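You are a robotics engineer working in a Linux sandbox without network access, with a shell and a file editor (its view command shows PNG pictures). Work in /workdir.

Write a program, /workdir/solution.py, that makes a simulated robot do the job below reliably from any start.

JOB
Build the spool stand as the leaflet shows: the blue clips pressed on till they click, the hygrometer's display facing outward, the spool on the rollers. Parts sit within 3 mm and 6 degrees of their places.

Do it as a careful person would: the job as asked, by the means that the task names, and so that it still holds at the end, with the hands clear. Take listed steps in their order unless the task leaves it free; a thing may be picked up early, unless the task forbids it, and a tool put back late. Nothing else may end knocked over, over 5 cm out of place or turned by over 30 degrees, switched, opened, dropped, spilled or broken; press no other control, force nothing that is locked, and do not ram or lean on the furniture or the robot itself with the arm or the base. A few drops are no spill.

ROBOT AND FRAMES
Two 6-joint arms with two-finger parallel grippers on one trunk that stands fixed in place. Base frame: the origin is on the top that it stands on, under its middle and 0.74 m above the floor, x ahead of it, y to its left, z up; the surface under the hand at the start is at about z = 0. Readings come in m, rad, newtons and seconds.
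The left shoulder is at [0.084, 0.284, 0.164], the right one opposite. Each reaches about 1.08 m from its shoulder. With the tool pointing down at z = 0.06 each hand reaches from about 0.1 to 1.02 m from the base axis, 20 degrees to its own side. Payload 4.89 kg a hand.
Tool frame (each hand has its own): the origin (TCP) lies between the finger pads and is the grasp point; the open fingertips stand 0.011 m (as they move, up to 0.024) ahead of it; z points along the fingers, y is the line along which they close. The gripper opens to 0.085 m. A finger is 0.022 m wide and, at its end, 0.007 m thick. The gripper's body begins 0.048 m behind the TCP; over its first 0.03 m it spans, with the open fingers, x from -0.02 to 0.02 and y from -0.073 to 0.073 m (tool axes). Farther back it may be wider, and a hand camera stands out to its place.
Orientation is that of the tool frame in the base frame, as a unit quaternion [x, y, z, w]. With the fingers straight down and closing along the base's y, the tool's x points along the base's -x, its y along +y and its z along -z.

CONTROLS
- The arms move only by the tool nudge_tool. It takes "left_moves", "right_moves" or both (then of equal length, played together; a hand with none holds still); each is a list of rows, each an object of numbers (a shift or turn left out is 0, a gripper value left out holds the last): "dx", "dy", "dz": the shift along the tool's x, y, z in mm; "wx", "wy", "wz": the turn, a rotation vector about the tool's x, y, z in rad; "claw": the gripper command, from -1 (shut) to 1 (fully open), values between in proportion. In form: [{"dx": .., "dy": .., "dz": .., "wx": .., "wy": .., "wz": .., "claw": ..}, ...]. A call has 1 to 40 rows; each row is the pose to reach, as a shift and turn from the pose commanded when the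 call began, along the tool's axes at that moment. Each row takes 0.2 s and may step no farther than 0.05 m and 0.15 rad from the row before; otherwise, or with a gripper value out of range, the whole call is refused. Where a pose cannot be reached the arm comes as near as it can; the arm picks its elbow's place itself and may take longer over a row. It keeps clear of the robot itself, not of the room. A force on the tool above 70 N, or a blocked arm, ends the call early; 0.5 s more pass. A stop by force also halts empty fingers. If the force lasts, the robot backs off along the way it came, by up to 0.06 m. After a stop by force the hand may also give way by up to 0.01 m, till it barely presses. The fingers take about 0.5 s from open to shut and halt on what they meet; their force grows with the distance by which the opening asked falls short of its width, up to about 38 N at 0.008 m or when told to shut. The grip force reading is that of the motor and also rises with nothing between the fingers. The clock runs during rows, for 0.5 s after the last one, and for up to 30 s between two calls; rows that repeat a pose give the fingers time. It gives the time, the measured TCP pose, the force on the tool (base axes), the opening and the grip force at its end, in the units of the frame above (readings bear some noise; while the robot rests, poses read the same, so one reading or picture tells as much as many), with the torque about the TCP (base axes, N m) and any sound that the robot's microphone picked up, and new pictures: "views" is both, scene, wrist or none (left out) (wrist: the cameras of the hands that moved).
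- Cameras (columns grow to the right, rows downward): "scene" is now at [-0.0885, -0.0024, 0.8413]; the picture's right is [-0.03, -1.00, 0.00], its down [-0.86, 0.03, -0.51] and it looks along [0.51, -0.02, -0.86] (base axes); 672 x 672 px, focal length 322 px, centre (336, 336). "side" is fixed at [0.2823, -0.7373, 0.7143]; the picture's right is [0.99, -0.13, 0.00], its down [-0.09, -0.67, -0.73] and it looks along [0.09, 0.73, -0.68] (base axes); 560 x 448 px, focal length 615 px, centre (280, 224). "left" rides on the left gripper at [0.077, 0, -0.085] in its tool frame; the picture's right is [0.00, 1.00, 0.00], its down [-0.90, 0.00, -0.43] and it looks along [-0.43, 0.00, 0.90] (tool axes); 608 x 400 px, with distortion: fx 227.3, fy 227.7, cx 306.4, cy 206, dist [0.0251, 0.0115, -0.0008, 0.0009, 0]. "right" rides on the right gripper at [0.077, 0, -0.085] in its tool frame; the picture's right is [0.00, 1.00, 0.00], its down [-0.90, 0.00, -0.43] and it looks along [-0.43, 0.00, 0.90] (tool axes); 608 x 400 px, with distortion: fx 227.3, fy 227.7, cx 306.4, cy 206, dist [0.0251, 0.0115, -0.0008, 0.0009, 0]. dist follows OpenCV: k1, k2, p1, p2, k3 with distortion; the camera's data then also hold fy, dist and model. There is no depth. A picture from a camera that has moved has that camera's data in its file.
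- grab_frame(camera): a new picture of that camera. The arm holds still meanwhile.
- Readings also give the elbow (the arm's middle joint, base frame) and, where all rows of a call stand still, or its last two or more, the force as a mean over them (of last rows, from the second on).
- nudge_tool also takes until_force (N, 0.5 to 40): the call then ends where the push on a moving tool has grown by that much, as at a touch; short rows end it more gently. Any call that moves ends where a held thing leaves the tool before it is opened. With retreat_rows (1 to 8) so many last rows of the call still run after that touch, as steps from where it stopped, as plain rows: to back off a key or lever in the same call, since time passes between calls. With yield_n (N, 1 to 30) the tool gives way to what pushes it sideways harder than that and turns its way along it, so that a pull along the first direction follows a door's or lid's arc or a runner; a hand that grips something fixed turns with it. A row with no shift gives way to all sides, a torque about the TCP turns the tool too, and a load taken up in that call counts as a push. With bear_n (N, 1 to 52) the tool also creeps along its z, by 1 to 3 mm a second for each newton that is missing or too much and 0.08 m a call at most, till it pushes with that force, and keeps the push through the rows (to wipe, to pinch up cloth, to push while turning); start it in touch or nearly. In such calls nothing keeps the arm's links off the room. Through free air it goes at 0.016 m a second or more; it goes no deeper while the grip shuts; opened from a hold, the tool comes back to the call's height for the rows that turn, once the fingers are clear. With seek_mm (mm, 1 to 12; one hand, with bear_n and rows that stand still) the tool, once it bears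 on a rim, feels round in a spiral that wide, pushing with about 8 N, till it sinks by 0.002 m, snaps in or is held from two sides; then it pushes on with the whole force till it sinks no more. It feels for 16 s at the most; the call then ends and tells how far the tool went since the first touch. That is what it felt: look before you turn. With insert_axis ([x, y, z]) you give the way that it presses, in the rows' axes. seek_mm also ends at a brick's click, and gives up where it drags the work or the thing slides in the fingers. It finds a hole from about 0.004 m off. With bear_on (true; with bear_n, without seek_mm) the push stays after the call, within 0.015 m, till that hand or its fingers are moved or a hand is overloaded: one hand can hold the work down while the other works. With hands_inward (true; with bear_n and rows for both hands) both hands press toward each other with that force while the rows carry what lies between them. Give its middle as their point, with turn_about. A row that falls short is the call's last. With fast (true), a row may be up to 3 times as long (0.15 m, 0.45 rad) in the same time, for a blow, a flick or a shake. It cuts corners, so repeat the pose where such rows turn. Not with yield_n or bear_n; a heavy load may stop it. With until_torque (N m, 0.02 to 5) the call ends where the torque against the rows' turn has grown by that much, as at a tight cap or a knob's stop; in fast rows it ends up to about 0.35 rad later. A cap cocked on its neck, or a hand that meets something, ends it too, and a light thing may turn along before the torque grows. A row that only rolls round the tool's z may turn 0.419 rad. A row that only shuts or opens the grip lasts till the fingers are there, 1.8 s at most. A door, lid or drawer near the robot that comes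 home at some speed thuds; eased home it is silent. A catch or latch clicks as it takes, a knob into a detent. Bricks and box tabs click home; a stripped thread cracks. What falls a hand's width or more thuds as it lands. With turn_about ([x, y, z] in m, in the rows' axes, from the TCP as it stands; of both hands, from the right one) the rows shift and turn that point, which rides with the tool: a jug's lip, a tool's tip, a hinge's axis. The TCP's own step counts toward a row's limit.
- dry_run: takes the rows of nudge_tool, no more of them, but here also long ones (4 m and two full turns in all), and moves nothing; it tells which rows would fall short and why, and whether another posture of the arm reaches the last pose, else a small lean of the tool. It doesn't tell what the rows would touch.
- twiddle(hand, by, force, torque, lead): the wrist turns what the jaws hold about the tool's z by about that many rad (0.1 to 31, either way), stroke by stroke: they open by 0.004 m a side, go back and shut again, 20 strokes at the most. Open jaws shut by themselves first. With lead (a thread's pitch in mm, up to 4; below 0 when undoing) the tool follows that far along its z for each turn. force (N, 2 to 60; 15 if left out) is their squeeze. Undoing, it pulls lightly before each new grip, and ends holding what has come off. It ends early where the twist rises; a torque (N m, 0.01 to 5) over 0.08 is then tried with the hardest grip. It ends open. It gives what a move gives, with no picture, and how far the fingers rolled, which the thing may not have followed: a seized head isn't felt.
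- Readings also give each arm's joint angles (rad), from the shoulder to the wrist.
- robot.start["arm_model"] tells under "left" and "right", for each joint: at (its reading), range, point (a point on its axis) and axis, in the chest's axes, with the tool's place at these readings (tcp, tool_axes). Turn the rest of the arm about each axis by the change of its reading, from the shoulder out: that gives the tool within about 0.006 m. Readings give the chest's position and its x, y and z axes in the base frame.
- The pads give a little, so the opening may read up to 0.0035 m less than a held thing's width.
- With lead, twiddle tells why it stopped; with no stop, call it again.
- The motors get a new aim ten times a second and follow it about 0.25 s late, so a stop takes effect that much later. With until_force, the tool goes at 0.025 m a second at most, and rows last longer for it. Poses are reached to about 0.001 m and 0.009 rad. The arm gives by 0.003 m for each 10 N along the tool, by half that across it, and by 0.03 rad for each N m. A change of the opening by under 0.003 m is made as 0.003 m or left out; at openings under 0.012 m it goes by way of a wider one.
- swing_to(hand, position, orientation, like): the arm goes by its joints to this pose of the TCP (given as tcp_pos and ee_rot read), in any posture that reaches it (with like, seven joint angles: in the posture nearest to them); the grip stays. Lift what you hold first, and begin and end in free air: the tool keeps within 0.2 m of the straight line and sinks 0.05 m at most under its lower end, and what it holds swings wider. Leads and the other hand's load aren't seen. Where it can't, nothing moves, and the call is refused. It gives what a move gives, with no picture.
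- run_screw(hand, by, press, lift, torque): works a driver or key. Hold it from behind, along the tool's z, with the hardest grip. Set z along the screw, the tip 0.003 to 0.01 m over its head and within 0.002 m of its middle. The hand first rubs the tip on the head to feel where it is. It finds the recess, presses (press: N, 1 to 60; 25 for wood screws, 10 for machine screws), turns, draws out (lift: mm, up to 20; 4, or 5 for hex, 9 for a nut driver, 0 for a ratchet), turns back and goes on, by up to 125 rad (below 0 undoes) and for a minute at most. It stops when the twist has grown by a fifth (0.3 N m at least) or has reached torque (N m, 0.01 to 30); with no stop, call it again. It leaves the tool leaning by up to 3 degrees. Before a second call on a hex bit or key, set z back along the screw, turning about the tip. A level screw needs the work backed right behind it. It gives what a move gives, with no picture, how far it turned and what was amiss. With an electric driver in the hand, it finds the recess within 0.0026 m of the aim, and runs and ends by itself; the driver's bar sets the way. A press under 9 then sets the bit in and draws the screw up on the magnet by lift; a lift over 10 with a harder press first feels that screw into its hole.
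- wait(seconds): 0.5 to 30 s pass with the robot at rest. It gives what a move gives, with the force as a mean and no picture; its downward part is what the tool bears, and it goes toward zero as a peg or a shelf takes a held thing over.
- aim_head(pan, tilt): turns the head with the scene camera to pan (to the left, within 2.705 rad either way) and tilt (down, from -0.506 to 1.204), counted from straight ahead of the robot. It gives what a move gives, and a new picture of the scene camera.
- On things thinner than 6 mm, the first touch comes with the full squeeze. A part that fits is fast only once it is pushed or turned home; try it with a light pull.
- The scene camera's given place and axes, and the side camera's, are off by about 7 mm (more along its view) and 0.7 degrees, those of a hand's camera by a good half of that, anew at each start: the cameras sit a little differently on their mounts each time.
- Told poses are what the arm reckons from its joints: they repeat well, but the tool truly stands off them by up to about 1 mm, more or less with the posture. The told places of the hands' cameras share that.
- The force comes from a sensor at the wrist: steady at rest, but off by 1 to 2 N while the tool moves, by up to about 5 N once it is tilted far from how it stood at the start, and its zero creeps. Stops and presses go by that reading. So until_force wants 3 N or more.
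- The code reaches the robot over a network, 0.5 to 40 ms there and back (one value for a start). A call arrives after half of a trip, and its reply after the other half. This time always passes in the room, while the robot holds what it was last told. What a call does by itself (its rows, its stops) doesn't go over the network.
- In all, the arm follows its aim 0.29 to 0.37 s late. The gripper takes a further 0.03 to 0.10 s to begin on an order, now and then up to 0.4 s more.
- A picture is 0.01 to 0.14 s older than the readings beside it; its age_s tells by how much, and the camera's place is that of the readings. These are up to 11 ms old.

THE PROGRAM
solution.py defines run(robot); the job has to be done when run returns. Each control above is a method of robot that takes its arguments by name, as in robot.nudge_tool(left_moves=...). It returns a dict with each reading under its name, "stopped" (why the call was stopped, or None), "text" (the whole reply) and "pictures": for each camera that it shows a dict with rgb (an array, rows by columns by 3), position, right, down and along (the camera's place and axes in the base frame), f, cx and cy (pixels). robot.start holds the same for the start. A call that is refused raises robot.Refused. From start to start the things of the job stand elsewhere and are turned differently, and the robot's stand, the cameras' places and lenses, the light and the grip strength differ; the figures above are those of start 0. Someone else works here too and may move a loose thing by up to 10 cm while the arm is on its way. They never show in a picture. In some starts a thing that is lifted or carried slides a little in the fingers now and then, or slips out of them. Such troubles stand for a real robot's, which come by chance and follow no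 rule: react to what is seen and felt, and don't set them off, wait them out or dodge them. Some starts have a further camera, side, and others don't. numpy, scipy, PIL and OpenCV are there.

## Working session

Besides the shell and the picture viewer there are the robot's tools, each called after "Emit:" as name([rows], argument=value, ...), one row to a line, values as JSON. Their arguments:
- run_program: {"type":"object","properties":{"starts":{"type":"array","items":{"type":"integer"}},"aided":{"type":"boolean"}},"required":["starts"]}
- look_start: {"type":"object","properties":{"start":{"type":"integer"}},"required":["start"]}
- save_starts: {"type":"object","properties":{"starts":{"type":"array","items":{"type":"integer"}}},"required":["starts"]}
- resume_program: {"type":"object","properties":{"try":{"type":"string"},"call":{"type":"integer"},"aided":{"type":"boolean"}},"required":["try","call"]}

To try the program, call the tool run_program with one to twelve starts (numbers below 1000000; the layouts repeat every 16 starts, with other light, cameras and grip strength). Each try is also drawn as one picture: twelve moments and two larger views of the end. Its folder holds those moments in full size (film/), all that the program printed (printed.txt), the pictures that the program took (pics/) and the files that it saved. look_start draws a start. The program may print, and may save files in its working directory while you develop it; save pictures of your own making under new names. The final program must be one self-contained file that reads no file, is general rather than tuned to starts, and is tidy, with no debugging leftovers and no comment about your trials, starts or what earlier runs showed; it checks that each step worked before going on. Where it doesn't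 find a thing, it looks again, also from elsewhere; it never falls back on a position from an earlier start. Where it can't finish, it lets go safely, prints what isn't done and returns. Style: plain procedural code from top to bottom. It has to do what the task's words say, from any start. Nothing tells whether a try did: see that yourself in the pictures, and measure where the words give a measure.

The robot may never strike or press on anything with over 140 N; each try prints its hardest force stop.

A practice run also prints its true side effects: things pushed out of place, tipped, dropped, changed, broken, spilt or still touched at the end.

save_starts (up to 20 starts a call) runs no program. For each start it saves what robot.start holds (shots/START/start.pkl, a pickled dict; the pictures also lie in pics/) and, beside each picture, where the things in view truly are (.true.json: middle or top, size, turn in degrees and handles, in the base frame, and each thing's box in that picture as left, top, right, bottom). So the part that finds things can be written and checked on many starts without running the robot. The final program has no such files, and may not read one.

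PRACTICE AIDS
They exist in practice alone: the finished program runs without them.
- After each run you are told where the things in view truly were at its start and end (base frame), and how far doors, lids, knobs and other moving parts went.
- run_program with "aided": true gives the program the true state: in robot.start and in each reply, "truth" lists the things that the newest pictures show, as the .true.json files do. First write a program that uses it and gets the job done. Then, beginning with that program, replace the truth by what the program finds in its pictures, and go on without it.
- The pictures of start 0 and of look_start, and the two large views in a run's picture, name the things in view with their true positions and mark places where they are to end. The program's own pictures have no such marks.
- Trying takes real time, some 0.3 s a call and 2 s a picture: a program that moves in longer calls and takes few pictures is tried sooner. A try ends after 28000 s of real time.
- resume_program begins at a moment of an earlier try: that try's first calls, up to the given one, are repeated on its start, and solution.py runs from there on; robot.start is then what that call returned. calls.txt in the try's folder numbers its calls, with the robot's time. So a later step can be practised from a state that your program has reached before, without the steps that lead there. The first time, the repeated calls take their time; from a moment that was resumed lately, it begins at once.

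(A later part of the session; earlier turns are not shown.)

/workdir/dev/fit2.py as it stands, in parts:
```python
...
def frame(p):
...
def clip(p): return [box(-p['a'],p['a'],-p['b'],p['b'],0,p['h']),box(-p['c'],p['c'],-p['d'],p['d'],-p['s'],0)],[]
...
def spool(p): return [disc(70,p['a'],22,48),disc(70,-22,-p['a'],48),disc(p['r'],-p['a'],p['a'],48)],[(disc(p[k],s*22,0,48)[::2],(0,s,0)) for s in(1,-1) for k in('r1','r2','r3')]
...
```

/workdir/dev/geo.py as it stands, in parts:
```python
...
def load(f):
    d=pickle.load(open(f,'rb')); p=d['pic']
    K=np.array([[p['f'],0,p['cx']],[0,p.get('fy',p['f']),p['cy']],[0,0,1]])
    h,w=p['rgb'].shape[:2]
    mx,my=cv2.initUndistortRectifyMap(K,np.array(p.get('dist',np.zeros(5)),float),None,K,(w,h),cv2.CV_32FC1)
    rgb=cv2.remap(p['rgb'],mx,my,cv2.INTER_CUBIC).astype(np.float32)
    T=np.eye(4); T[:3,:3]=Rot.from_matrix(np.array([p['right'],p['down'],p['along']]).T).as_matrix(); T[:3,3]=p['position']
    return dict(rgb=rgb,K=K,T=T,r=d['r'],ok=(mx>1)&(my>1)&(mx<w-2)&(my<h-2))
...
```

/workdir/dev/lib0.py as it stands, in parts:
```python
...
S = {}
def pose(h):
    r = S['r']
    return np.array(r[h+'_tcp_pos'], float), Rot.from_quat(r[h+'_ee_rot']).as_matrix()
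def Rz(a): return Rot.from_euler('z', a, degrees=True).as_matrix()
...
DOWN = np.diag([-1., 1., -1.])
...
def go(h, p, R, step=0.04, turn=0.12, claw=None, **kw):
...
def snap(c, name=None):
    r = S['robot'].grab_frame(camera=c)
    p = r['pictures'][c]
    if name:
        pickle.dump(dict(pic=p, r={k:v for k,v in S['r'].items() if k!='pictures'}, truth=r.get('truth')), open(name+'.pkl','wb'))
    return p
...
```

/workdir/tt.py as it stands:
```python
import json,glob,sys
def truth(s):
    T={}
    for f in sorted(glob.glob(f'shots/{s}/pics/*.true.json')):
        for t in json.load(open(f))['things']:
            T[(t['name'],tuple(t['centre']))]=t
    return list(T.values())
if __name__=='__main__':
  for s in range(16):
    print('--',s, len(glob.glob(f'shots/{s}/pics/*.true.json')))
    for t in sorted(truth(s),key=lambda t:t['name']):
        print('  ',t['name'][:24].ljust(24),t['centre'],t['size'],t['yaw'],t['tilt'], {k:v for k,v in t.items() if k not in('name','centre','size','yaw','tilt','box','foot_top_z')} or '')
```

View /workdir/pics/a.png

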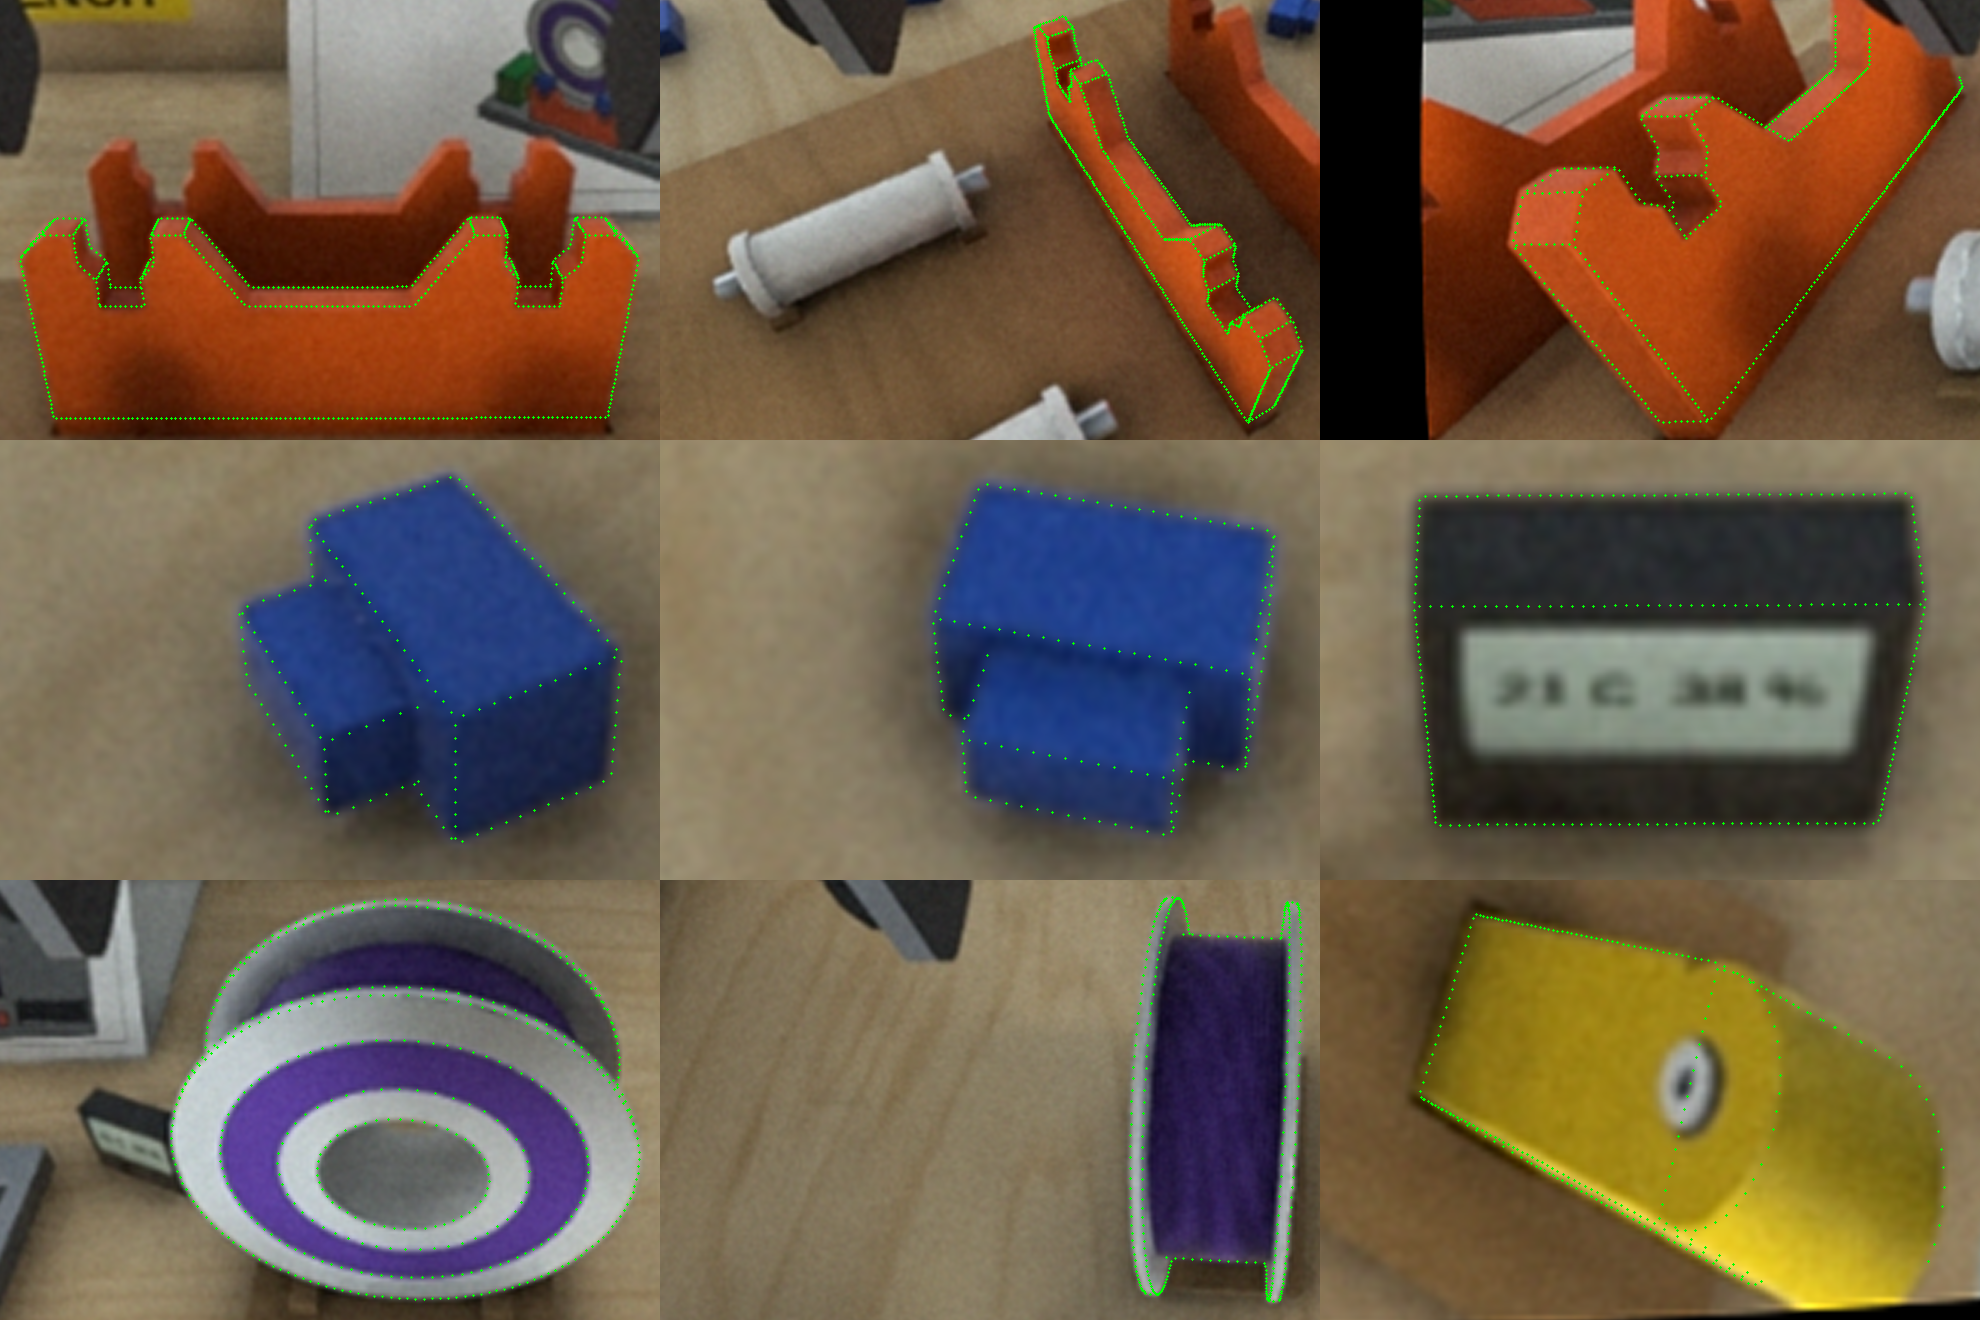

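```bash
cd /workdir
cat >> dev/lib0.py <<'E'
def nud(h,rows,**kw):
    S['r']=S['robot'].nudge_tool(**{h+'_moves':rows},**kw); return S['r']
def fine(h,p,R,tol=0.25e-3,n=6):
    go(h,p,R); log=[]
    for i in range(n):
        q,Q=pose(h); e=np.linalg.norm((q-p)[:2]); a=np.linalg.norm(Rot.from_matrix(Q@R.T).as_rotvec()); log.append((round(e*1000,2),round(a*1000,1)))
        if e<tol and a<0.004: break
        go(h,p,R)
    return log
def claw(h,gap): return nud(h,[dict(claw=max(-1,min(1,gap/42.5-1)))]*3)
def st(h,tag=''):
    r=S['r']; ex={k:v for k,v in r.items() if k not in S['robot'].start and 'joints allow' not in k}
    print(tag,np.array(r[h+'_tcp_pos'])*1000,'F',r[h+'_force'],'M',r[h+'_ft_torque'],'gap',r[h+'_finger_gap'],r[h+'_gripper_force'],r['stopped'],ex)
def tipz(gap): return (11+np.sqrt(57**2-(gap/2-5.3)**2)-43.2)/1000
def tru(name):
    r=S['robot'].grab_frame(camera='side'); print('TRUTH',[(t['name'][:12],t['centre'],t['yaw'],t['tilt']) for t in r['truth'] if any(n in t['name'] for n in name.split())])
E
cat > dev/e4.py <<'E'
def run(robot):
    S['robot']=robot; S['r']=robot.start
    h='left'
    go('right',[0.35,-0.6,0.35],DOWN)
    R=Rz(-90)@DOWN
    go(h,[0.417,0.2043,0.12],R); claw(h,30)
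    z=0.005+0.020+tipz(8)
    print(fine(h,np.array([0.4168,0.2043,z]),R))
    st(h,'at'); claw(h,0); st(h,'grip')
    go(h,[0.4168,0.2043,z+0.004],R); st(h,'lift')
    go(h,[0.4168,0.2043,z+0.09],R); st(h,'lift'); snap(h,'held')
    B=Rz(91.08); c=np.array([0.4359,-0.05716,0])+B@[0,0.034,0]; R=Rz(-90+1.08+0.1)@DOWN
    zt=z-0.005-0.0012+0.016
    go(h,c+[0,0,zt+0.05],R)
    for off in [(0,0),(0,0.5),(0,1),(0,2),(1,0),(2,0)]:
        p=c+B@[off[0]*1e-3,off[1]*1e-3,0]+[0,0,zt+0.003]
        print('OFF',off,fine(h,p,R),B.T@(pose(h)[0]-c)*1000,zt)
        nud(h,[dict(dz=d) for d in range(2,18,2)],until_force=8); st(h,'  down')
        print('   rel',B.T@(pose(h)[0]-c-[0,0,zt])*1000)
        go(h,pose(h)[0]*[1,1,0]+[0,0,zt+0.004],R)
    tru('base frame')
    p=c+B@[0.001,0.0015,0]+[0,0,zt+0.002]; fine(h,p,R)
    nud(h,[dict()]*2,bear_n=10,seek_mm=3); st(h,'seek'); print('   rel',B.T@(pose(h)[0]-c-[0,0,zt])*1000)
    tru('base frame')
    claw(h,25); st(h,'open'); go(h,c+[0,0,0.15],R); tru('base frame')
E
cat dev/lib0.py dev/e4.py > solution.py
```

```text
(no output)
```

Emit:
run_program(starts=[0], aided=true)

```text
start 0: the program ran to its end; ended at 83 s after 82 calls; force stops 0; side effects: none; picture: runs/006_start0/film.png
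truly, at the start (base frame, m): stand base middle [0.436, -0.057, 0.008], turned 91.0 degrees; orange side frame middle [0.417, 0.205, 0.033], turned -90.0 degrees; white roller middle [0.347, 0.244, 0.026], turned -90.0 degrees; orange side frame middle [0.463, 0.205, 0.033], turned -90.0 degrees; white roller middle [0.347, 0.164, 0.026], turned -90.0 degrees; green desiccant pod middle [0.288, -0.234, 0.022], turned -89.0 degrees; black hygrometer middle [0.484, -0.22, 0.019], turned -113.0 degrees; yellow filament eye middle [0.194, -0.305, 0.04], turned -119.0 degrees; small sample spool middle [0.432, -0.335, 0.084], turned -93.0 degrees; blue axle clip middle [0.298, 0.396, 0.006], turned 85.0 degrees; blue axle clip middle [0.398, 0.372, 0.006], turned -22.0 degrees; blue axle clip middle [0.261, -0.024, 0.006], turned 116.0 degrees; blue axle clip middle [0.526, 0.273, 0.006], turned -144.0 degrees; leaflet middle [0.645, 0.013, 0.133], turned -88.0 degrees; spool rest middle [0.432, -0.333, 0.01], turned -93.0 degrees; parts board middle [0.365, 0.205, 0.009], turned -90.0 degrees
truly, at the end (base frame, m): stand base middle [0.435, -0.056, 0.008], turned 91.0 degrees; orange side frame middle [0.401, -0.056, 0.033], turned -89.0 degrees; white roller middle [0.347, 0.244, 0.026], turned -90.0 degrees; orange side frame middle [0.463, 0.205, 0.033], turned -90.0 degrees; white roller middle [0.347, 0.164, 0.026], turned -90.0 degrees; green desiccant pod middle [0.288, -0.234, 0.022], turned -89.0 degrees; black hygrometer middle [0.484, -0.22, 0.019], turned -113.0 degrees; yellow filament eye middle [0.194, -0.305, 0.04], turned -119.0 degrees; small sample spool middle [0.432, -0.335, 0.084], turned -93.0 degrees; blue axle clip middle [0.298, 0.396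, 0.006], turned 85.0 degrees; blue axle clip middle [0.398, 0.372, 0.006], turned -22.0 degrees; blue axle clip middle [0.261, -0.024, 0.006], turned 116.0 degrees; blue axle clip middle [0.526, 0.273, 0.006], turned -144.0 degrees; leaflet middle [0.645, 0.013, 0.133], turned -88.0 degrees; parts board middle [0.365, 0.205, 0.009], turned -90.0 degrees; spool rest middle [0.432, -0.333, 0.01], turned -93.0 degrees
p.float64(0.22), np.float64(4.5)), (np.float64(0.27), np.float64(6.4)), (np.float64(0.35), np.float64(8.7))] [-0.0217 -1.1938 62.5   ] 0.059585173510308814
  down [402.7 -57.5  58.6] F [0.1, -0.9, -0.4] M [0.14, 0.07, 0.03] gap 0.0079 38.1 stopped in row 4 (left hand): the force on the tool changed by as much as was asked; the commanded pose now lies on the row's line, as far along as the tool got {'stopped in row 4 (left hand)': "the force on the tool changed by as much as was asked; the commanded pose now lies on the row's line, as far along as the tool got"}
   rel [ 0.2858 -0.7995 -0.9852]
OFF (2, 0) [(np.float64(0.51), np.float64(6.4)), (np.float64(0.72), np.float64(7.3)), (np.float64(0.44), np.float64(4.5)), (np.float64(1.01), np.float64(7.3)), (np.float64(0.62), np.float64(4.5)), (np.float64(0.66), np.float64(2.1))] [ 1.3064  0.2815 61.5   ] 0.059585173510308814
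  down [402.4 -57.   49.8] F [0.5, -0.8, -0.5] M [0.03, 0.07, 0.01] gap 0.0079 37.4 stopped in row 8 (left hand): the force on the tool changed by as much as was asked; the commanded pose now lies on the row's line, as far along as the tool got {'stopped in row 8 (left hand)': "the force on the tool changed by as much as was asked; the commanded pose now lies on the row's line, as far along as the tool got"}
   rel [ 0.7914 -0.509  -9.7852]
TRUTH [('stand base', [0.436, -0.056, 0.008], 91.0, 0), ('orange side ', [0.402, -0.056, 0.047], -89.0, 1), ('orange side ', [0.463, 0.205, 0.033], -90.0, 0)]
seek [401.  -56.1  49.6] F [0.2, -1.0, -0.4] M [0.14, 0.02, 0.0] gap 0.0079 37.7 stopped in row 2 (left hand): it sank and bears again, or is held from two sides; the commanded pose is now the measured one {'left_mean force': [-0.15, -0.54, 5.85], 'right_mean force': [-0.19, 0.28, -0.15], 'the left tool went since the first touch': [0.0002, 0.0003, -0.0101], 'stopped in row 2 (left hand)': 'it sank and bears again, or is held from two sides; the commanded pose is now the measured one'}
   rel [ 1.7176  0.8738 -9.9852]
TRUTH [('stand base', [0.435, -0.056, 0.008], 91.0, 0), ('orange side ', [0.401, -0.056, 0.033], -89.0, 0), ('orange side ', [0.463, 0.205, 0.033], -90.0, 0)]
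open [401.  -56.1  49.6] F [-0.1, -0.8, -0.9] M [0.11, -0.01, 0.0] gap 0.0248 0.1 None {'left_mean force': [-0.03, -0.87, -0.89], 'right_mean force': [-0.15, 0.25, -0.15]}
TRUTH [('stand base', [0.435, -0.056, 0.008], 91.0, 0), ('orange side ', [0.401, -0.056, 0.033], -89.0, 0), ('orange side ', [0.463, 0.205, 0.033], -90.0, 0)]
```

```bash
cd /workdir; d=$(ls -d runs/* | tail -1); cat $d/printed.txt | sed 's/np.float64//g' | cut -c1-420
```

```text
[((0.4), (2.0)), ((0.32), (7.2)), ((0.45), (2.8)), ((0.92), (2.8)), ((0.3), (2.8)), ((0.45), (5.7))]
at [417.1 205.   50.1] F [0.0, -0.7, -1.4] M [0.09, 0.0, 0.0] gap 0.0301 0.0 None {}
grip [417.1 205.   50.1] F [0.0, -0.9, -0.7] M [0.09, 0.01, -0.01] gap 0.0079 37.9 None {'left_mean force': [0.04, -0.65, -0.89], 'right_mean force': [-0.18, 0.27, -0.14]}
lift [416.5 204.3  54. ] F [0.1, -0.8, -0.9] M [0.18, 0.01, 0.0] gap 0.0079 38.3 None {}
lift [416.4 204.1 140.1] F [1.0, -0.2, -2.0] M [0.04, 0.15, 0.0] gap 0.0079 38.0 None {}
OFF (0, 0) [((0.84), (5.3)), ((0.54), (9.0)), ((0.7), (8.3)), ((0.32), (4.5)), ((0.23), (7.3)), ((0.32), (4.5))] [ 0.8857 -0.8108 62.3   ] 0.059585173510308814
  down [402.6 -57.3  49.9] F [0.5, 0.0, 0.2] M [-0.01, 0.11, 0.0] gap 0.0079 38.1 stopped in row 8 (left hand): the force on the tool changed by as much as was asked; the commanded pose now lies on the row's line, as far along as the tool got {'stopped in row 8 (left hand)': "the force on the tool changed by as much as was asked; the commanded pose now lies on the row's line, as far along as the tool got"}
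   rel [ 0.4877 -0.7033 -9.6852]
OFF (0, 0.5) [((0.44), (5.6)), ((0.31), (3.6)), ((0.72), (3.6)), ((0.4), (4.9)), ((0.21), (4.9)), ((0.61), (3.6))] [-0.3895  0.5135 62.5   ] 0.059585173510308814
  down [401.4 -58.2  59.6] F [0.5, -0.8, -0.7] M [0.11, 0.05, 0.0] gap 0.0079 38.0 stopped in row 5 (left hand): the force on the tool changed by as much as was asked; the commanded pose now lies on the row's line, as far along as the tool got {'stopped in row 5 (left hand)': "the force on the tool changed by as much as was asked; the commanded pose now lies on the row's line, as far along as the tool got"}
   rel [-0.3895  0.5135  0.0148]
OFF (0, 1) [((0.73), (6.6)), ((0.6), (6.7)), ((0.77), (8.1)), ((1.03), (13.2)), ((0.42), (4.5)), ((0.08), (9.0))] [-0.0764  1.2077 63.4   ] 0.059585173510308814
  down [400.7 -58.6  60. ] F [-0.1, -1.0, -0.2] M [0.09, 0.05, -0.01] gap 0.0079 37.7 stopped in row 5 (left hand): the force on the tool changed by as much as was asked; the commanded pose now lies on the row's line, as far along as the tool got {'stopped in row 5 (left hand)': "the force on the tool changed by as much as was asked; the commanded pose now lies on the row's line, as far along as the tool got"}
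   rel [-0.7763  1.2209  0.4148]
OFF (0, 2) [((0.46), (8.3)), ((0.6), (6.4)), ((0.83), (6.4)), ((0.39), (8.7)), ((0.45), (6.4)), ((0.6), (4.1))] [ 0.5386  1.9962 62.6   ] 0.059585173510308814
  down [400.  -57.5  59.8] F [0.0, -1.0, -0.3] M [0.08, 0.02, -0.01] gap 0.0079 37.9 stopped in row 4 (left hand): the force on the tool changed by as much as was asked; the commanded pose now lies on the row's line, as far along as the tool got {'stopped in row 4 (left hand)': "the force on the tool changed by as much as was asked; the commanded pose now lies on the row's line, as far along as the tool got"}
   rel [0.3367 1.9    0.2148]
OFF (1, 0) [((0.58), (10.0)), ((0.76), (4.5)), ((0.27), (4.5)), ((0.22), (4.5)), ((0.27), (6.4)), ((0.35), (8.7))] [-0.0217 -1.1938 62.5   ] 0.059585173510308814
  down [402.7 -57.5  58.6] F [0.1, -0.9, -0.4] M [0.14, 0.07, 0.03] gap 0.0079 38.1 stopped in row 4 (left hand): the force on the tool changed by as much as was asked; the commanded pose now lies on the row's line, as far along as the tool got {'stopped in row 4 (left hand)': "the force on the tool changed by as much as was asked; the commanded pose now lies on the row's line, as far along as the tool got"}
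   rel [ 0.2858 -0.7995 -0.9852]
OFF (2, 0) [((0.51), (6.4)), ((0.72), (7.3)), ((0.44), (4.5)), ((1.01), (7.3)), ((0.62), (4.5)), ((0.66), (2.1))] [ 1.3064  0.2815 61.5   ] 0.059585173510308814
  down [402.4 -57.   49.8] F [0.5, -0.8, -0.5] M [0.03, 0.07, 0.01] gap 0.0079 37.4 stopped in row 8 (left hand): the force on the tool changed by as much as was asked; the commanded pose now lies on the row's line, as far along as the tool got {'stopped in row 8 (left hand)': "the force on the tool changed by as much as was asked; the commanded pose now lies on the row's line, as far along as the tool got"}
   rel [ 0.7914 -0.509  -9.7852]
TRUTH [('stand base', [0.436, -0.056, 0.008], 91.0, 0), ('orange side ', [0.402, -0.056, 0.047], -89.0, 1), ('orange side ', [0.463, 0.205, 0.033], -90.0, 0)]
seek [401.  -56.1  49.6] F [0.2, -1.0, -0.4] M [0.14, 0.02, 0.0] gap 0.0079 37.7 stopped in row 2 (left hand): it sank and bears again, or is held from two sides; the commanded pose is now the measured one {'left_mean force': [-0.15, -0.54, 5.85], 'right_mean force': [-0.19, 0.28, -0.15], 'the left tool went since the first touch': [0.0002, 0.0003, -0.0101], 'stopped in row 2 (left hand)': 'it sank and bears again, o
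   rel [ 1.7176  0.8738 -9.9852]
TRUTH [('stand base', [0.435, -0.056, 0.008], 91.0, 0), ('orange side ', [0.401, -0.056, 0.033], -89.0, 0), ('orange side ', [0.463, 0.205, 0.033], -90.0, 0)]
open [401.  -56.1  49.6] F [-0.1, -0.8, -0.9] M [0.11, -0.01, 0.0] gap 0.0248 0.1 None {'left_mean force': [-0.03, -0.87, -0.89], 'right_mean force': [-0.15, 0.25, -0.15]}
TRUTH [('stand base', [0.435, -0.056, 0.008], 91.0, 0), ('orange side ', [0.401, -0.056, 0.033], -89.0, 0), ('orange side ', [0.463, 0.205, 0.033], -90.0, 0)]
```

```bash
cd /workdir; cat > dev/e5.py <<'E'
def run(robot):
    S['robot']=robot; S['r']=robot.start
    h='left'
    go(h,[0.43,-0.0,0.2],DOWN)
    log=[]
    for key,step,n in [('dy',0.2,14),('dy',-0.2,14),('dx',0.2,14),('dx',-0.2,14),('dz',0.3,14),('wz',0.001,16),('wz',-0.001,16),('wx',0.001,14),('wy',0.001,14)]:
        for i in range(n):
            r=nud(h,[{key:step}]); log.append((key,step,r[h+'_tcp_pos'],r[h+'_ee_rot'],r[h+'_joint angles']))
    rng=np.random.default_rng(0)
    for i in range(30):
        d=rng.normal(size=6)*[8,8,8,.03,.03,.03]
        r=nud(h,[dict(zip(['dx','dy','dz','wx','wy','wz'],map(float,d))),dict()]); log.append(('rnd',0,r[h+'_tcp_pos'],r[h+'_ee_rot'],r[h+'_joint angles']))
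    pickle.dump(log,open('log.pkl','wb'))
E
cat dev/lib0.py dev/e5.py > solution.py
```

```text
(no output)
```

Emit:
run_program(starts=[0])

```text
start 0: the program ran to its end; ended at 141 s after 161 calls; force stops 0; side effects: none; picture: runs/007_start0/film.png
truly, at the start (base frame, m): stand base middle [0.436, -0.057, 0.008], turned 91.0 degrees; orange side frame middle [0.417, 0.205, 0.033], turned -90.0 degrees; white roller middle [0.347, 0.244, 0.026], turned -90.0 degrees; orange side frame middle [0.463, 0.205, 0.033], turned -90.0 degrees; white roller middle [0.347, 0.164, 0.026], turned -90.0 degrees; green desiccant pod middle [0.288, -0.234, 0.022], turned -89.0 degrees; black hygrometer middle [0.484, -0.22, 0.019], turned -113.0 degrees; yellow filament eye middle [0.194, -0.305, 0.04], turned -119.0 degrees; small sample spool middle [0.432, -0.335, 0.084], turned -93.0 degrees; blue axle clip middle [0.298, 0.396, 0.006], turned 85.0 degrees; blue axle clip middle [0.398, 0.372, 0.006], turned -22.0 degrees; blue axle clip middle [0.261, -0.024, 0.006], turned 116.0 degrees; blue axle clip middle [0.526, 0.273, 0.006], turned -144.0 degrees; leaflet middle [0.645, 0.013, 0.133], turned -88.0 degrees; spool rest middle [0.432, -0.333, 0.01], turned -93.0 degrees; parts board middle [0.365, 0.205, 0.009], turned -90.0 degrees
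truly, at the end (base frame, m): stand base middle [0.436, -0.057, 0.008], turned 91.0 degrees; orange side frame middle [0.417, 0.205, 0.033], turned -90.0 degrees; white roller middle [0.347, 0.244, 0.026], turned -90.0 degrees; orange side frame middle [0.463, 0.205, 0.033], turned -90.0 degrees; white roller middle [0.347, 0.164, 0.026], turned -90.0 degrees; green desiccant pod middle [0.288, -0.234, 0.022], turned -89.0 degrees; black hygrometer middle [0.484, -0.22, 0.019], turned -113.0 degrees; yellow filament eye middle [0.194, -0.305, 0.04], turned -119.0 degrees; small sample spool middle [0.432, -0.335, 0.084], turned -93.0 degrees; blue axle clip middle [0.298, 0.396, 0.006], turned 85.0 degrees; blue axle clip middle [0.398, 0.372, 0.006], turned -22.0 degrees; blue axle clip middle [0.261, -0.024, 0.006], turned 116.0 degrees; blue axle clip middle [0.526, 0.273, 0.006], turned -144.0 degrees; leaflet middle [0.645, 0.013, 0.133], turned -88.0 degrees; parts board middle [0.365, 0.205, 0.009], turned -90.0 degrees; spool rest middle [0.432, -0.333, 0.01], turned -93.0 degrees
```

```bash
cd /workdir; d=$(ls -d runs/* | tail -1); python3 -c "
import pickle,numpy as np,itertools
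np.set_printoptions(precision=1,suppress=True,linewidth=220)
from scipy.spatial.transform import Rotation as Rot
L=pickle.load(open('$d/log.pkl','rb'))
for k,g in itertools.groupby(L,key=lambda l:l[:2]):
    g=list(g); print(k)
    p=np.array([l[2] for l in g])*1000-[430,0,200]; w=(Rot.from_quat([l[3] for l in g])*Rot.from_quat([0,1,0,0]).inv()).as_rotvec()*1000; q=np.array([l[4] for l in g])[:,[0,1,3,4,5,6]]*1000
    if k[0]=='rnd':
        print(p.std(0),w.std(0),q.std(0)); print([np.unique(q[:,j],return_counts=True) for j in range(6)]); print(p.T); continue
    a='xyz'.index(k[0][1]); print(' ',(p if k[0][0]=='d' else w)[:,a]); 
    for j in range(6):
        if np.ptp(q[:,j])>2: print('   q',j,(q[:,j]-q[0,j]).round().astype(int))
"
```

```text
('dy', 0.2)
  [0.8 0.8 0.8 0.8 0.8 0.8 0.8 1.9 1.9 1.9 1.9 1.9 2.9 2.9]
   q 0 [ 0  0  0  0  0  0  0 -2 -2 -2 -2 -2 -4 -4]
   q 1 [ 0  0  0  0  0  0  0 -2 -2 -2 -2 -2 -4 -4]
   q 2 [0 0 0 0 0 0 0 2 2 2 2 2 5 5]
   q 5 [ 0  0  0  0  0  0  0 -2 -2 -2 -2 -2 -4 -4]
('dy', -0.2)
  [ 2.9  2.9  2.8  1.8  1.8  1.8  1.8  1.8  0.8  0.8  0.8  0.8  0.8 -0.2]
   q 0 [0 0 0 2 2 2 2 2 4 4 4 4 4 5]
   q 1 [0 0 0 2 2 2 2 2 4 4 4 4 4 5]
   q 2 [ 0  0  0 -3 -3 -3 -3 -3 -5 -5 -5 -5 -5 -7]
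   q 5 [0 0 0 2 2 2 2 2 4 4 4 4 4 6]
('dx', 0.2)
  [-0.2 -0.2 -0.2 -0.2 -1.4 -1.4 -1.4 -1.4 -1.4 -2.3 -2.3 -2.3 -2.3 -2.3]
   q 1 [ 0  0  0  0 -1 -1 -1 -1 -1 -3 -3 -3 -3 -3]
   q 2 [0 0 0 0 2 2 2 2 2 4 4 4 4 4]
('dx', -0.2)
  [-2.3 -2.3 -2.3 -2.3 -2.3 -2.3 -1.1 -1.1 -1.1 -1.1 -1.1 -0.2 -0.2 -0.2]
   q 1 [0 0 0 0 0 0 2 2 2 2 2 3 3 3]
   q 2 [ 0  0  0  0  0  0 -2 -2 -2 -2 -2 -5 -5 -5]
   q 3 [ 0  0  0  0  0  0  0  0  0  0  0 -4 -2 -2]
('dz', 0.3)
  [-0.4 -0.3 -0.3 -1.4 -1.4 -1.4 -1.4 -2.7 -2.6 -2.6 -3.5 -3.4 -3.4 -3.4]
   q 1 [0 0 0 2 2 2 2 2 2 2 4 4 4 4]
   q 2 [0 0 0 2 2 2 2 4 4 4 6 6 6 6]
   q 3 [0 0 0 3 3 3 3 5 5 5 8 8 8 8]
('wz', 0.001)
  [ -2.  -2.  -2.  -2.  -2.  -2.  -2. -10. -10. -10. -10. -10. -10. -10. -10. -20.]
   q 5 [  0   0   0   0   0   0   0  -9  -9  -9  -9  -9  -9  -9  -9 -18]
('wz', -0.001)
  [-20. -20. -10. -10. -10. -10. -10. -10. -10. -10.  -2.  -2.  -2.  -2.  -2.  -2.]
   q 5 [ 0  0  9  9  9  9  9  9  9  9 18 18 18 18 18 18]
('wx', 0.001)
  [  0.   0.   0.   0.  -8.  -8.  -8.  -8.  -8.  -8.  -8.  -8.  -8. -18.]
   q 0 [ 0  0  0  0 -3 -3 -3 -3 -3 -3 -3 -3 -3 -7]
   q 1 [ 0  0  0  0 -4 -4 -4 -4 -4 -4 -4 -4 -4 -7]
   q 2 [ 0  0  0  0  5  7  7  7  7  7  7  7  7 12]
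   q 3 [ 0  0  0  0  7  7  7  7  7  7  7  7  7 14]
   q 4 [  0   0   0   0  -7  -7  -7  -9  -7  -7  -7  -9  -7 -16]
   q 5 [ 0  0  0  0 -4 -4 -4 -4 -4 -4 -4 -4 -4 -7]
('wy', 0.001)
  [ 2.  2.  2.  2.  2.  2. 10. 10. 10. 10. 10. 10. 10. 10.]
   q 1 [0 0 0 0 0 0 3 3 3 3 3 3 3 3]
   q 2 [ 0  0  0  0  0  0 -7 -7 -7 -7 -7 -7 -7 -7]
   q 3 [  0   0   0   0   0   0 -10 -10 -10 -10 -10 -10 -10 -10]
   q 4 [ 0  0  0  0  0  0 -3 -3 -3 -3 -3 -3 -3 -3]
('rnd', 0)
[0.2 0.2 0.3] [2.7 2.4 2.7] [1.5 1.3 1.8 2.5 2.5 2.7]
[(array([595., 597., 599., 600.]), array([ 5, 11, 13,  1])), (array([183., 185., 187.]), array([ 5, 16,  9])), (array([1756., 1758., 1759., 1761., 1763.]), array([ 2,  3, 10, 12,  3])), (array([1936., 1937., 1939., 1941., 1943., 1944., 1946.]), array([1, 4, 4, 9, 8, 3, 1])), (array([1545., 1546., 1548., 1550., 1552., 1553.]), array([2, 1, 8, 5, 7, 7])), (array([593., 595., 597., 599., 600., 602., 604.]), array([1, 8, 9, 3, 6, 1, 2]))]
[[-0.2  0.2 -0.2 -0.5 -0.1  0.   0.  -0.2 -0.1 -0.6  0.2  0.5  0.1  0.1  0.   0.1  0.1  0.1 -0.2 -0.2 -0.5  0.3 -0.1  0.2 -0.1 -0.2 -0.3 -0.1  0.  -0.3]
 [-0.2  0.2  0.1  0.   0.2  0.1  0.3 -0.2 -0.2 -0.   0.1  0.2  0.4  0.1  0.3  0.2  0.4 -0.1 -0.2  0.3  0.3  0.1 -0.6  0.7  0.1 -0.1  0.2  0.3  0.2  0.3]
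 [-3.7 -4.  -3.6 -3.8 -4.  -4.  -4.3 -4.3 -4.2 -4.1 -4.7 -3.9 -4.3 -4.3 -3.9 -4.2 -3.5 -3.4 -3.7 -3.7 -3.9 -3.9 -3.6 -4.1 -3.8 -4.  -3.7 -4.  -4.4 -4.2]]
```

```bash
cd /workdir
cat > dev/col.py <<'E'
import sys; sys.path.insert(0,'/workdir')
from tt import truth
import pickle,numpy as np,cv2
from scipy.spatial.transform import Rotation as Rot
np.set_printoptions(precision=2,suppress=True,linewidth=220)
def proj(p,P):
    q=(np.atleast_2d(P)-p['position'])@np.array([p['right'],p['down'],p['along']]).T; x=q[:,:2]/q[:,2:]
    if 'dist' in p: r=(x**2).sum(1)[:,None]; x=x*(1+p['dist'][0]*r+p['dist'][1]*r*r)
    return x*p['f']+[p['cx'],p['cy']]
rows={}
for s in range(16):
    d=pickle.load(open(f'/workdir/shots/{s}/start.pkl','rb')); T=truth(s)
    for c,p in d['pictures'].items():
        im=cv2.blur(p['rgb'].astype(np.float32),(2,2))+1; h,w=im.shape[:2]
        G=np.array([[x,y,0] for x in np.arange(0.1,0.7,0.02) for y in np.arange(-0.5,0.5,0.02)]); u=proj(p,G).round().astype(int)
        u=u[(u[:,0]>=0)&(u[:,0]<w)&(u[:,1]>=0)&(u[:,1]<h)]; px=im[u[:,1],u[:,0]]
        k=(px[:,0]>px[:,2]*1.15)&(px[:,1]>0.72*px[:,0])&(px[:,1]>70); wood=np.median(px[k],0)
        rows.setdefault('woodraw '+c,[]).append([np.log(wood[0]/wood[1]),np.log(wood[2]/wood[1]),np.log(wood[1]/150)])
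        rows.setdefault('wood',[]).extend([np.log(a/wood)@[[1,0,0],[-1,-1,1],[0,1,0]] for a in px[k]])
        if c in('scene','side'): continue
        for t in T:
            R=Rot.from_euler('z',t['yaw'],degrees=True).as_matrix(); n=t['name']
            off={'stand base':[0,0,.008],'parts board':[0,-0.07,0.005],'orange side frame':[0,0,0],'small sample spool':[0,0,0.058],'yellow filament eye':[0,0,0.02],'black hygrometer':[0,0,0.018],'leaflet':[-0.195,0,0]}.get(n,[0,0,0])
            u=proj(p,t['centre']+R@off)[0].round().astype(int)
            if 5<u[0]<w-5 and 5<u[1]<230: rows.setdefault(n,[]).append(np.log(im[u[1],u[0]]/wood)@[[1,0,0],[-1,-1,1],[0,1,0]])
for n,a in rows.items():
    a=np.array(a); print(n.ljust(22),len(a),'r/g',np.percentile(a[:,0],[0,10,50,90,100]),'b/g',np.percentile(a[:,1],[0,10,50,90,100]),'g',np.percentile(a[:,2],[0,10,50,90,100]))
E
python3 dev/col.py
```

```text
woodraw scene          16 r/g [0.13 0.14 0.16 0.18 0.19] b/g [-0.38 -0.37 -0.31 -0.28 -0.26] g [-0.33 -0.19 -0.12 -0.02  0.01]
wood                   44783 r/g [-0.9  -0.03 -0.    0.04  0.25] b/g [-2.51 -0.06  0.    0.06  0.42] g [-0.9  -0.28  0.    0.12  0.52]
woodraw right          16 r/g [0.08 0.12 0.15 0.19 0.2 ] b/g [-0.4  -0.38 -0.32 -0.26 -0.25] g [-0.28 -0.16 -0.08  0.01  0.06]
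stand base             10 r/g [-0.22 -0.21 -0.19 -0.17 -0.16] b/g [0.29 0.31 0.32 0.34 0.35] g [-0.28 -0.22 -0.16 -0.1  -0.09]
orange side frame      36 r/g [0.17 0.37 0.7  0.76 0.81] b/g [-0.74 -0.58 -0.45 -0.16 -0.06] g [-1.46 -1.16 -0.56 -0.47 -0.38]
black hygrometer       3 r/g [-0.2  -0.19 -0.17 -0.07 -0.05] b/g [0.18 0.2  0.28 0.31 0.32] g [-1.2  -1.2  -1.19 -1.15 -1.15]
blue axle clip         29 r/g [-0.81 -0.78 -0.68 -0.24 -0.15] b/g [0.28 0.66 0.96 1.01 1.05] g [-1.45 -1.01 -0.67 -0.49  0.4 ]
spool rest             12 r/g [-0.17  0.21  0.26  0.31  0.34] b/g [0.25 1.02 1.19 1.25 1.3 ] g [-1.88 -1.62 -1.47 -1.1  -0.35]
woodraw left           16 r/g [0.06 0.1  0.14 0.18 0.2 ] b/g [-0.37 -0.36 -0.29 -0.24 -0.21] g [-0.33 -0.24 -0.04  0.08  0.17]
white roller           10 r/g [-0.16 -0.16 -0.14 -0.1  -0.09] b/g [0.23 0.23 0.25 0.27 0.28] g [0.08 0.16 0.29 0.42 0.44]
woodraw side           16 r/g [0.1  0.11 0.14 0.18 0.22] b/g [-0.41 -0.36 -0.29 -0.25 -0.22] g [-0.29 -0.24 -0.14 -0.01  0.09]
small sample spool     9 r/g [0.23 0.25 0.3  0.33 0.33] b/g [1.1  1.14 1.19 1.24 1.28] g [-1.61 -1.52 -1.43 -1.28 -1.24]
leaflet                6 r/g [-0.15 -0.15 -0.13 -0.12 -0.11] b/g [0.23 0.24 0.25 0.27 0.27] g [-0.27 -0.22  0.09  0.26  0.29]
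green desiccant pod    2 r/g [-1.05 -1.02 -0.93 -0.83 -0.8 ] b/g [-0.28 -0.28 -0.28 -0.28 -0.28] g [-0.21 -0.2  -0.18 -0.16 -0.15]
parts board            1 r/g [0.11 0.11 0.11 0.11 0.11] b/g [-0.12 -0.12 -0.12 -0.12 -0.12] g [-0.29 -0.29 -0.29 -0.29 -0.29]
```

```bash
cd /workdir; mkdir -p src; cat > src/p0_head.py <<'E'
"""Builds the spool stand of the leaflet: frames, rollers, clips, pod, hygrometer, eye, spool.

Lengths are in mm. A pose is a 4 x 4 matrix in the robot's base frame. Each part's own frame
has z up and x along the stand base, as the part sits in the finished stand.
"""
import itertools

import cv2
import numpy as np
from scipy.spatial import ConvexHull
from scipy.spatial.transform import Rotation

HANDS = ("left", "right")
SIDE = {"left": 1, "right": -1}
X, Y, Z = np.eye(3)
STATE = {}
THINGS = []


class Trouble(Exception):
    """A step cannot go on as planned."""


# ---------------------------------------------------------------- poses

def pose(place=(0, 0, 0), turn=(0, 0, 0)):
    T = np.eye(4)
    T[:3, :3] = cv2.Rodrigues(np.array(turn, float))[0]
    T[:3, 3] = place
    return T


def spin(axis, degrees):
    return pose(turn=np.radians(degrees) * np.asarray(axis))


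def from_axes(place, y, z):
    T = pose(place)
    T[:3, :3] = np.column_stack([np.cross(y, z), y, z])
    return T


def inv(T):
    back = np.eye(4)
    back[:3, :3] = T[:3, :3].T
    back[:3, 3] = -T[:3, :3].T @ T[:3, 3]
    return back


def apply(T, points):
    return np.asarray(points) @ T[:3, :3].T + T[:3, 3]


def rotvec(T):
    return Rotation.from_matrix(T[:3, :3]).as_rotvec()


def raised(T, height):
    return pose(Z * height) @ T


def unit(v):
    return v / (np.linalg.norm(v, axis=-1, keepdims=True) + 1e-12)


def between(A, B, share):
    step = inv(A) @ B
    return A @ pose(step[:3, 3] * share, rotvec(step) * share)


def distance(A, B):
    return np.linalg.norm(A[:3, 3] - B[:3, 3])


def angle(A, B):
    return np.degrees(np.linalg.norm(rotvec(inv(A) @ B)))


E
cat > src/p2_arm.py <<'E'
# ---------------------------------------------------------------- arms

UPPER_ARM, FOREARM, SHOULDER_OFFSET, WRIST_OFFSET, WRIST_LINK, TOOL_LENGTH = 425, 392, 138, 134, 100, 242
CAMERA_PLACE = np.array([77.0, 0.0, -85.0])
CAMERA_AXIS = unit(np.array([-0.43, 0.0, 0.903]))
DOWN = spin(Y, 180)


def read_arms(start):
    """Takes each arm's foot and joint ranges from the start's arm model."""
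    for hand in HANDS:
        model = start["arm_model"][hand]
        foot = np.array(start["chest position"]) + np.array(model["point"][0]) @ np.array(start["chest axes"])
        STATE["foot", hand] = 1000 * foot
        STATE["range", hand] = np.delete(np.array(model["range"]), 2, axis=0) + [0.08, -0.08]


def joints_for(hand, T):
    """The six joint angles that put the tool at T with the elbow up, or None."""
    s = SIDE[hand]
    wrist = T[:3, 3] - TOOL_LENGTH * T[:3, 2] - STATE["foot", hand]
    radius = np.hypot(wrist[0], wrist[1])
    if radius < WRIST_OFFSET + 15:
        return None
    heading = np.arctan2(wrist[1], wrist[0]) + s * np.arcsin(WRIST_OFFSET / radius)
    R = pose(turn=-heading * Z)[:3, :3] @ T[:3, :3]
    roll = np.arccos(np.clip(-s * R[1, 2], -1, 1))
    pitch = np.arctan2(-R[0, 2], -R[2, 2])
    ahead = np.sqrt(radius ** 2 - WRIST_OFFSET ** 2) - WRIST_LINK * np.cos(pitch)
    up = wrist[2] + WRIST_LINK * np.sin(pitch)
    bend = (ahead ** 2 + up ** 2 - UPPER_ARM ** 2 - FOREARM ** 2) / (2 * UPPER_ARM * FOREARM)
    if abs(bend) > 0.96 or np.sin(roll) < 0.3:
        return None
    elbow = np.arccos(bend)
    shoulder = np.arctan2(ahead, up) - np.arctan2(FOREARM * np.sin(elbow), UPPER_ARM + FOREARM * np.cos(elbow))
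    tool_x = (pose(turn=pitch * Y) @ pose(turn=s * roll * X))[:3, :3].T @ R[:, 0]
    q = np.array([-s * heading, shoulder, elbow, shoulder + elbow - pitch, roll, np.arctan2(tool_x[2], -tool_x[0])])
    limits = STATE["range", hand]
    return q if np.all((q > limits[:, 0]) & (q < limits[:, 1])) else None


def links(hand, q):
    """The frames of shoulder, upper arm, forearm, wrist and tool at joint angles q."""
    s = SIDE[hand]
    shoulder = pose(STATE["foot", hand], -s * q[0] * Z)
    upper = shoulder @ pose(turn=q[1] * Y)
    fore = upper @ pose(UPPER_ARM * Z, q[2] * Y)
    wrist = fore @ pose(FOREARM * Z, -q[3] * Y)
    flange = wrist @ pose((WRIST_LINK, -s * WRIST_OFFSET, 0), s * q[4] * X) @ pose(turn=q[5] * Y)
    return shoulder, upper, fore, wrist, flange @ from_axes(-s * TOOL_LENGTH * Y, -s * Z, -s * Y)


def tool_at(hand, q):
    return links(hand, q)[-1]


def beads(a, b, radius):
    """Spheres (x, y, z, radius) that fill the capsule from a to b."""
    a, b = np.array(a, float), np.array(b, float)
    share = np.linspace(0, 1, 2 + int(np.linalg.norm(b - a) / (0.6 * radius)))[:, None]
    return np.column_stack([a + share * (b - a), np.full(len(share), radius)])


def moved(T, spheres):
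    return np.column_stack([apply(T, spheres[:, :3]), spheres[:, 3]])


def link_spheres(s):
    side = -s * Y
    return (np.vstack([beads(-164 * Z, -90 * Z, 72), beads(-90 * Z, 10 * Z, 62), beads(0 * Z, 155 * side, 62)]),
            np.vstack([beads(SHOULDER_OFFSET * side, SHOULDER_OFFSET * side + UPPER_ARM * Z, 54),
                       beads(UPPER_ARM * Z, 150 * side + UPPER_ARM * Z, 62)]),
            np.vstack([beads(7 * side, 7 * side + FOREARM * Z, 44), beads(FOREARM * Z - 15 * side, FOREARM * Z + 90 * side, 42)]),
            beads(WRIST_OFFSET * side - 30 * X, WRIST_OFFSET * side + 70 * X, 42),
            beads(-(TOOL_LENGTH + 25) * Z, -150 * Z, 42))


LINK_SPHERES = {hand: link_spheres(SIDE[hand]) for hand in HANDS}
HAND_SPHERES = np.vstack([beads(-150 * Z, -105 * Z, 40), beads((-18, -25, -82), (-18, 25, -82), 18),
                          beads((18, -25, -82), (18, 25, -82), 18), beads((0, -20, -69), (0, 20, -69), 21),
                          beads((82, -6, -95), (82, 6, -95), 27), beads((40, 0, -125), (75, 0, -110), 22)])
POLE = np.vstack([beads((0, 0, 0), (0, 0, 10), 55), beads((0, 0, 0), (-60, 0, 850), 35)])


def tip_depth(gap):
    """How far the fingertips stand ahead of the TCP at this opening."""
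    return np.sqrt(57 ** 2 - (gap / 2 - 5.3) ** 2) - 32.3


def finger_spheres(gap):
    key = "fingers", round(gap)
    if key not in STATE:
        tip, half = tip_depth(gap), gap / 2
        pad = [(x, y, z, 0.3) for x in np.linspace(-10.7, 10.7, 7) for y in (0.3, 3.5, 6.7) for z in (-0.3, -3, -6, -10, -15, -21, -28, -37)]
        one = np.vstack([pad, beads((0, 7, -11), (0, 9, -36), 5), beads((-6, 12, -44), (6, 12, -44), 9),
                         beads((-11, 28, -48), (11, 28, -48), 9)]) + [0, half, tip, 0]
        for x in (-10, 10):
            one = np.vstack([one, beads((x, half + 28, tip - 50), (x, 55, -80), 10), beads((x, half + 11, tip - 48), (x, 16, -75), 9)])
        STATE[key] = np.vstack([one, one * [1, -1, 1, 1]])
    return STATE[key]


def arm_spheres(hand, q):
    """One array of spheres for each link, from the foot to the gripper's body and camera."""
    frames = links(hand, q)
    return [moved(T, spheres) for T, spheres in zip(frames, LINK_SPHERES[hand])] + [moved(frames[-1], HAND_SPHERES)]


def sphere_gap(a, b):
    square = (a[:, :3] ** 2).sum(1)[:, None] + (b[:, :3] ** 2).sum(1) - 2 * a[:, :3] @ b[:, :3].T
    return (np.sqrt(np.maximum(square, 0)) - a[:, 3:] - b[:, 3]).min()


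E
cat > dev/e6.py <<'E'
import pickle, re
def run(robot):
    read_arms(robot.start); r=robot.start
    def tool(h): return pose(np.array(r[h+'_tcp_pos'])*1000,Rotation.from_quat(r[h+'_ee_rot']).as_rotvec())
    def row(A,B):
        D=inv(A)@B; return dict(zip(['dx','dy','dz','wx','wy','wz'],map(float,[*D[:3,3],*rotvec(D)])))
    for h in HANDS:
        print(joints_for(h,tool(h)),r[h+'_joint angles'],tool_at(h,np.delete(r[h+'_joint angles'],2))[:3,3],tool(h)[:3,3])
        T=pose((400,SIDE[h]*520,330))@DOWN
        r=robot.nudge_tool(**{h+'_moves':[row(tool(h),between(tool(h),T,a)) for a in np.linspace(0,1,15)[1:]]})
    rng=np.random.default_rng(1); log=[]
    for i in range(420):
        h=HANDS[i%2]; s=SIDE[h]; kind=i//2%3
        while True:
            az=np.radians(rng.uniform(-80,80)); 
            c=[np.array([60,420*s,0]),np.zeros(3),np.array([60,-420*s,0])][kind]
            if kind==2: az=np.radians(rng.uniform(-10,90))*s
            d=np.array([np.cos(az),np.sin(az),0]); z=rng.choice([25,25,60,120,250])
            R=spin(Z,rng.uniform(-180,180))@spin(Y,rng.choice([0,0,20,-20,40,-40]))@DOWN@spin(Z,rng.choice([0,0,90]))
            A=pose(c+d*[420,300,420][kind]+Z*z)@R; B=pose(c+d*[110,30,110][kind]+Z*z)@R
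            q0=joints_for(h,tool(h)); qa=joints_for(h,A)
            if qa is not None: break
        rows=[row(tool(h),tool_at(h,q0+(qa-q0)*a)) for a in np.linspace(0,1,9)[1:]]+[row(tool(h),between(A,B,a)) for a in np.linspace(0,1,32)[1:]]
        try: t=robot.dry_run(**{h+'_moves':rows})['text']
        except robot.Refused as e: t='REFUSED '+str(e)
        log.append((h,kind,A,B,t,{k:r[k+'_joint angles'] for k in HANDS}))
    pickle.dump(log,open('log.pkl','wb'))
    for l in log[:4]: print(l[4][:400])
E
cat src/p0_head.py src/p2_arm.py dev/e6.py > solution.py
```

```text
(no output)
```

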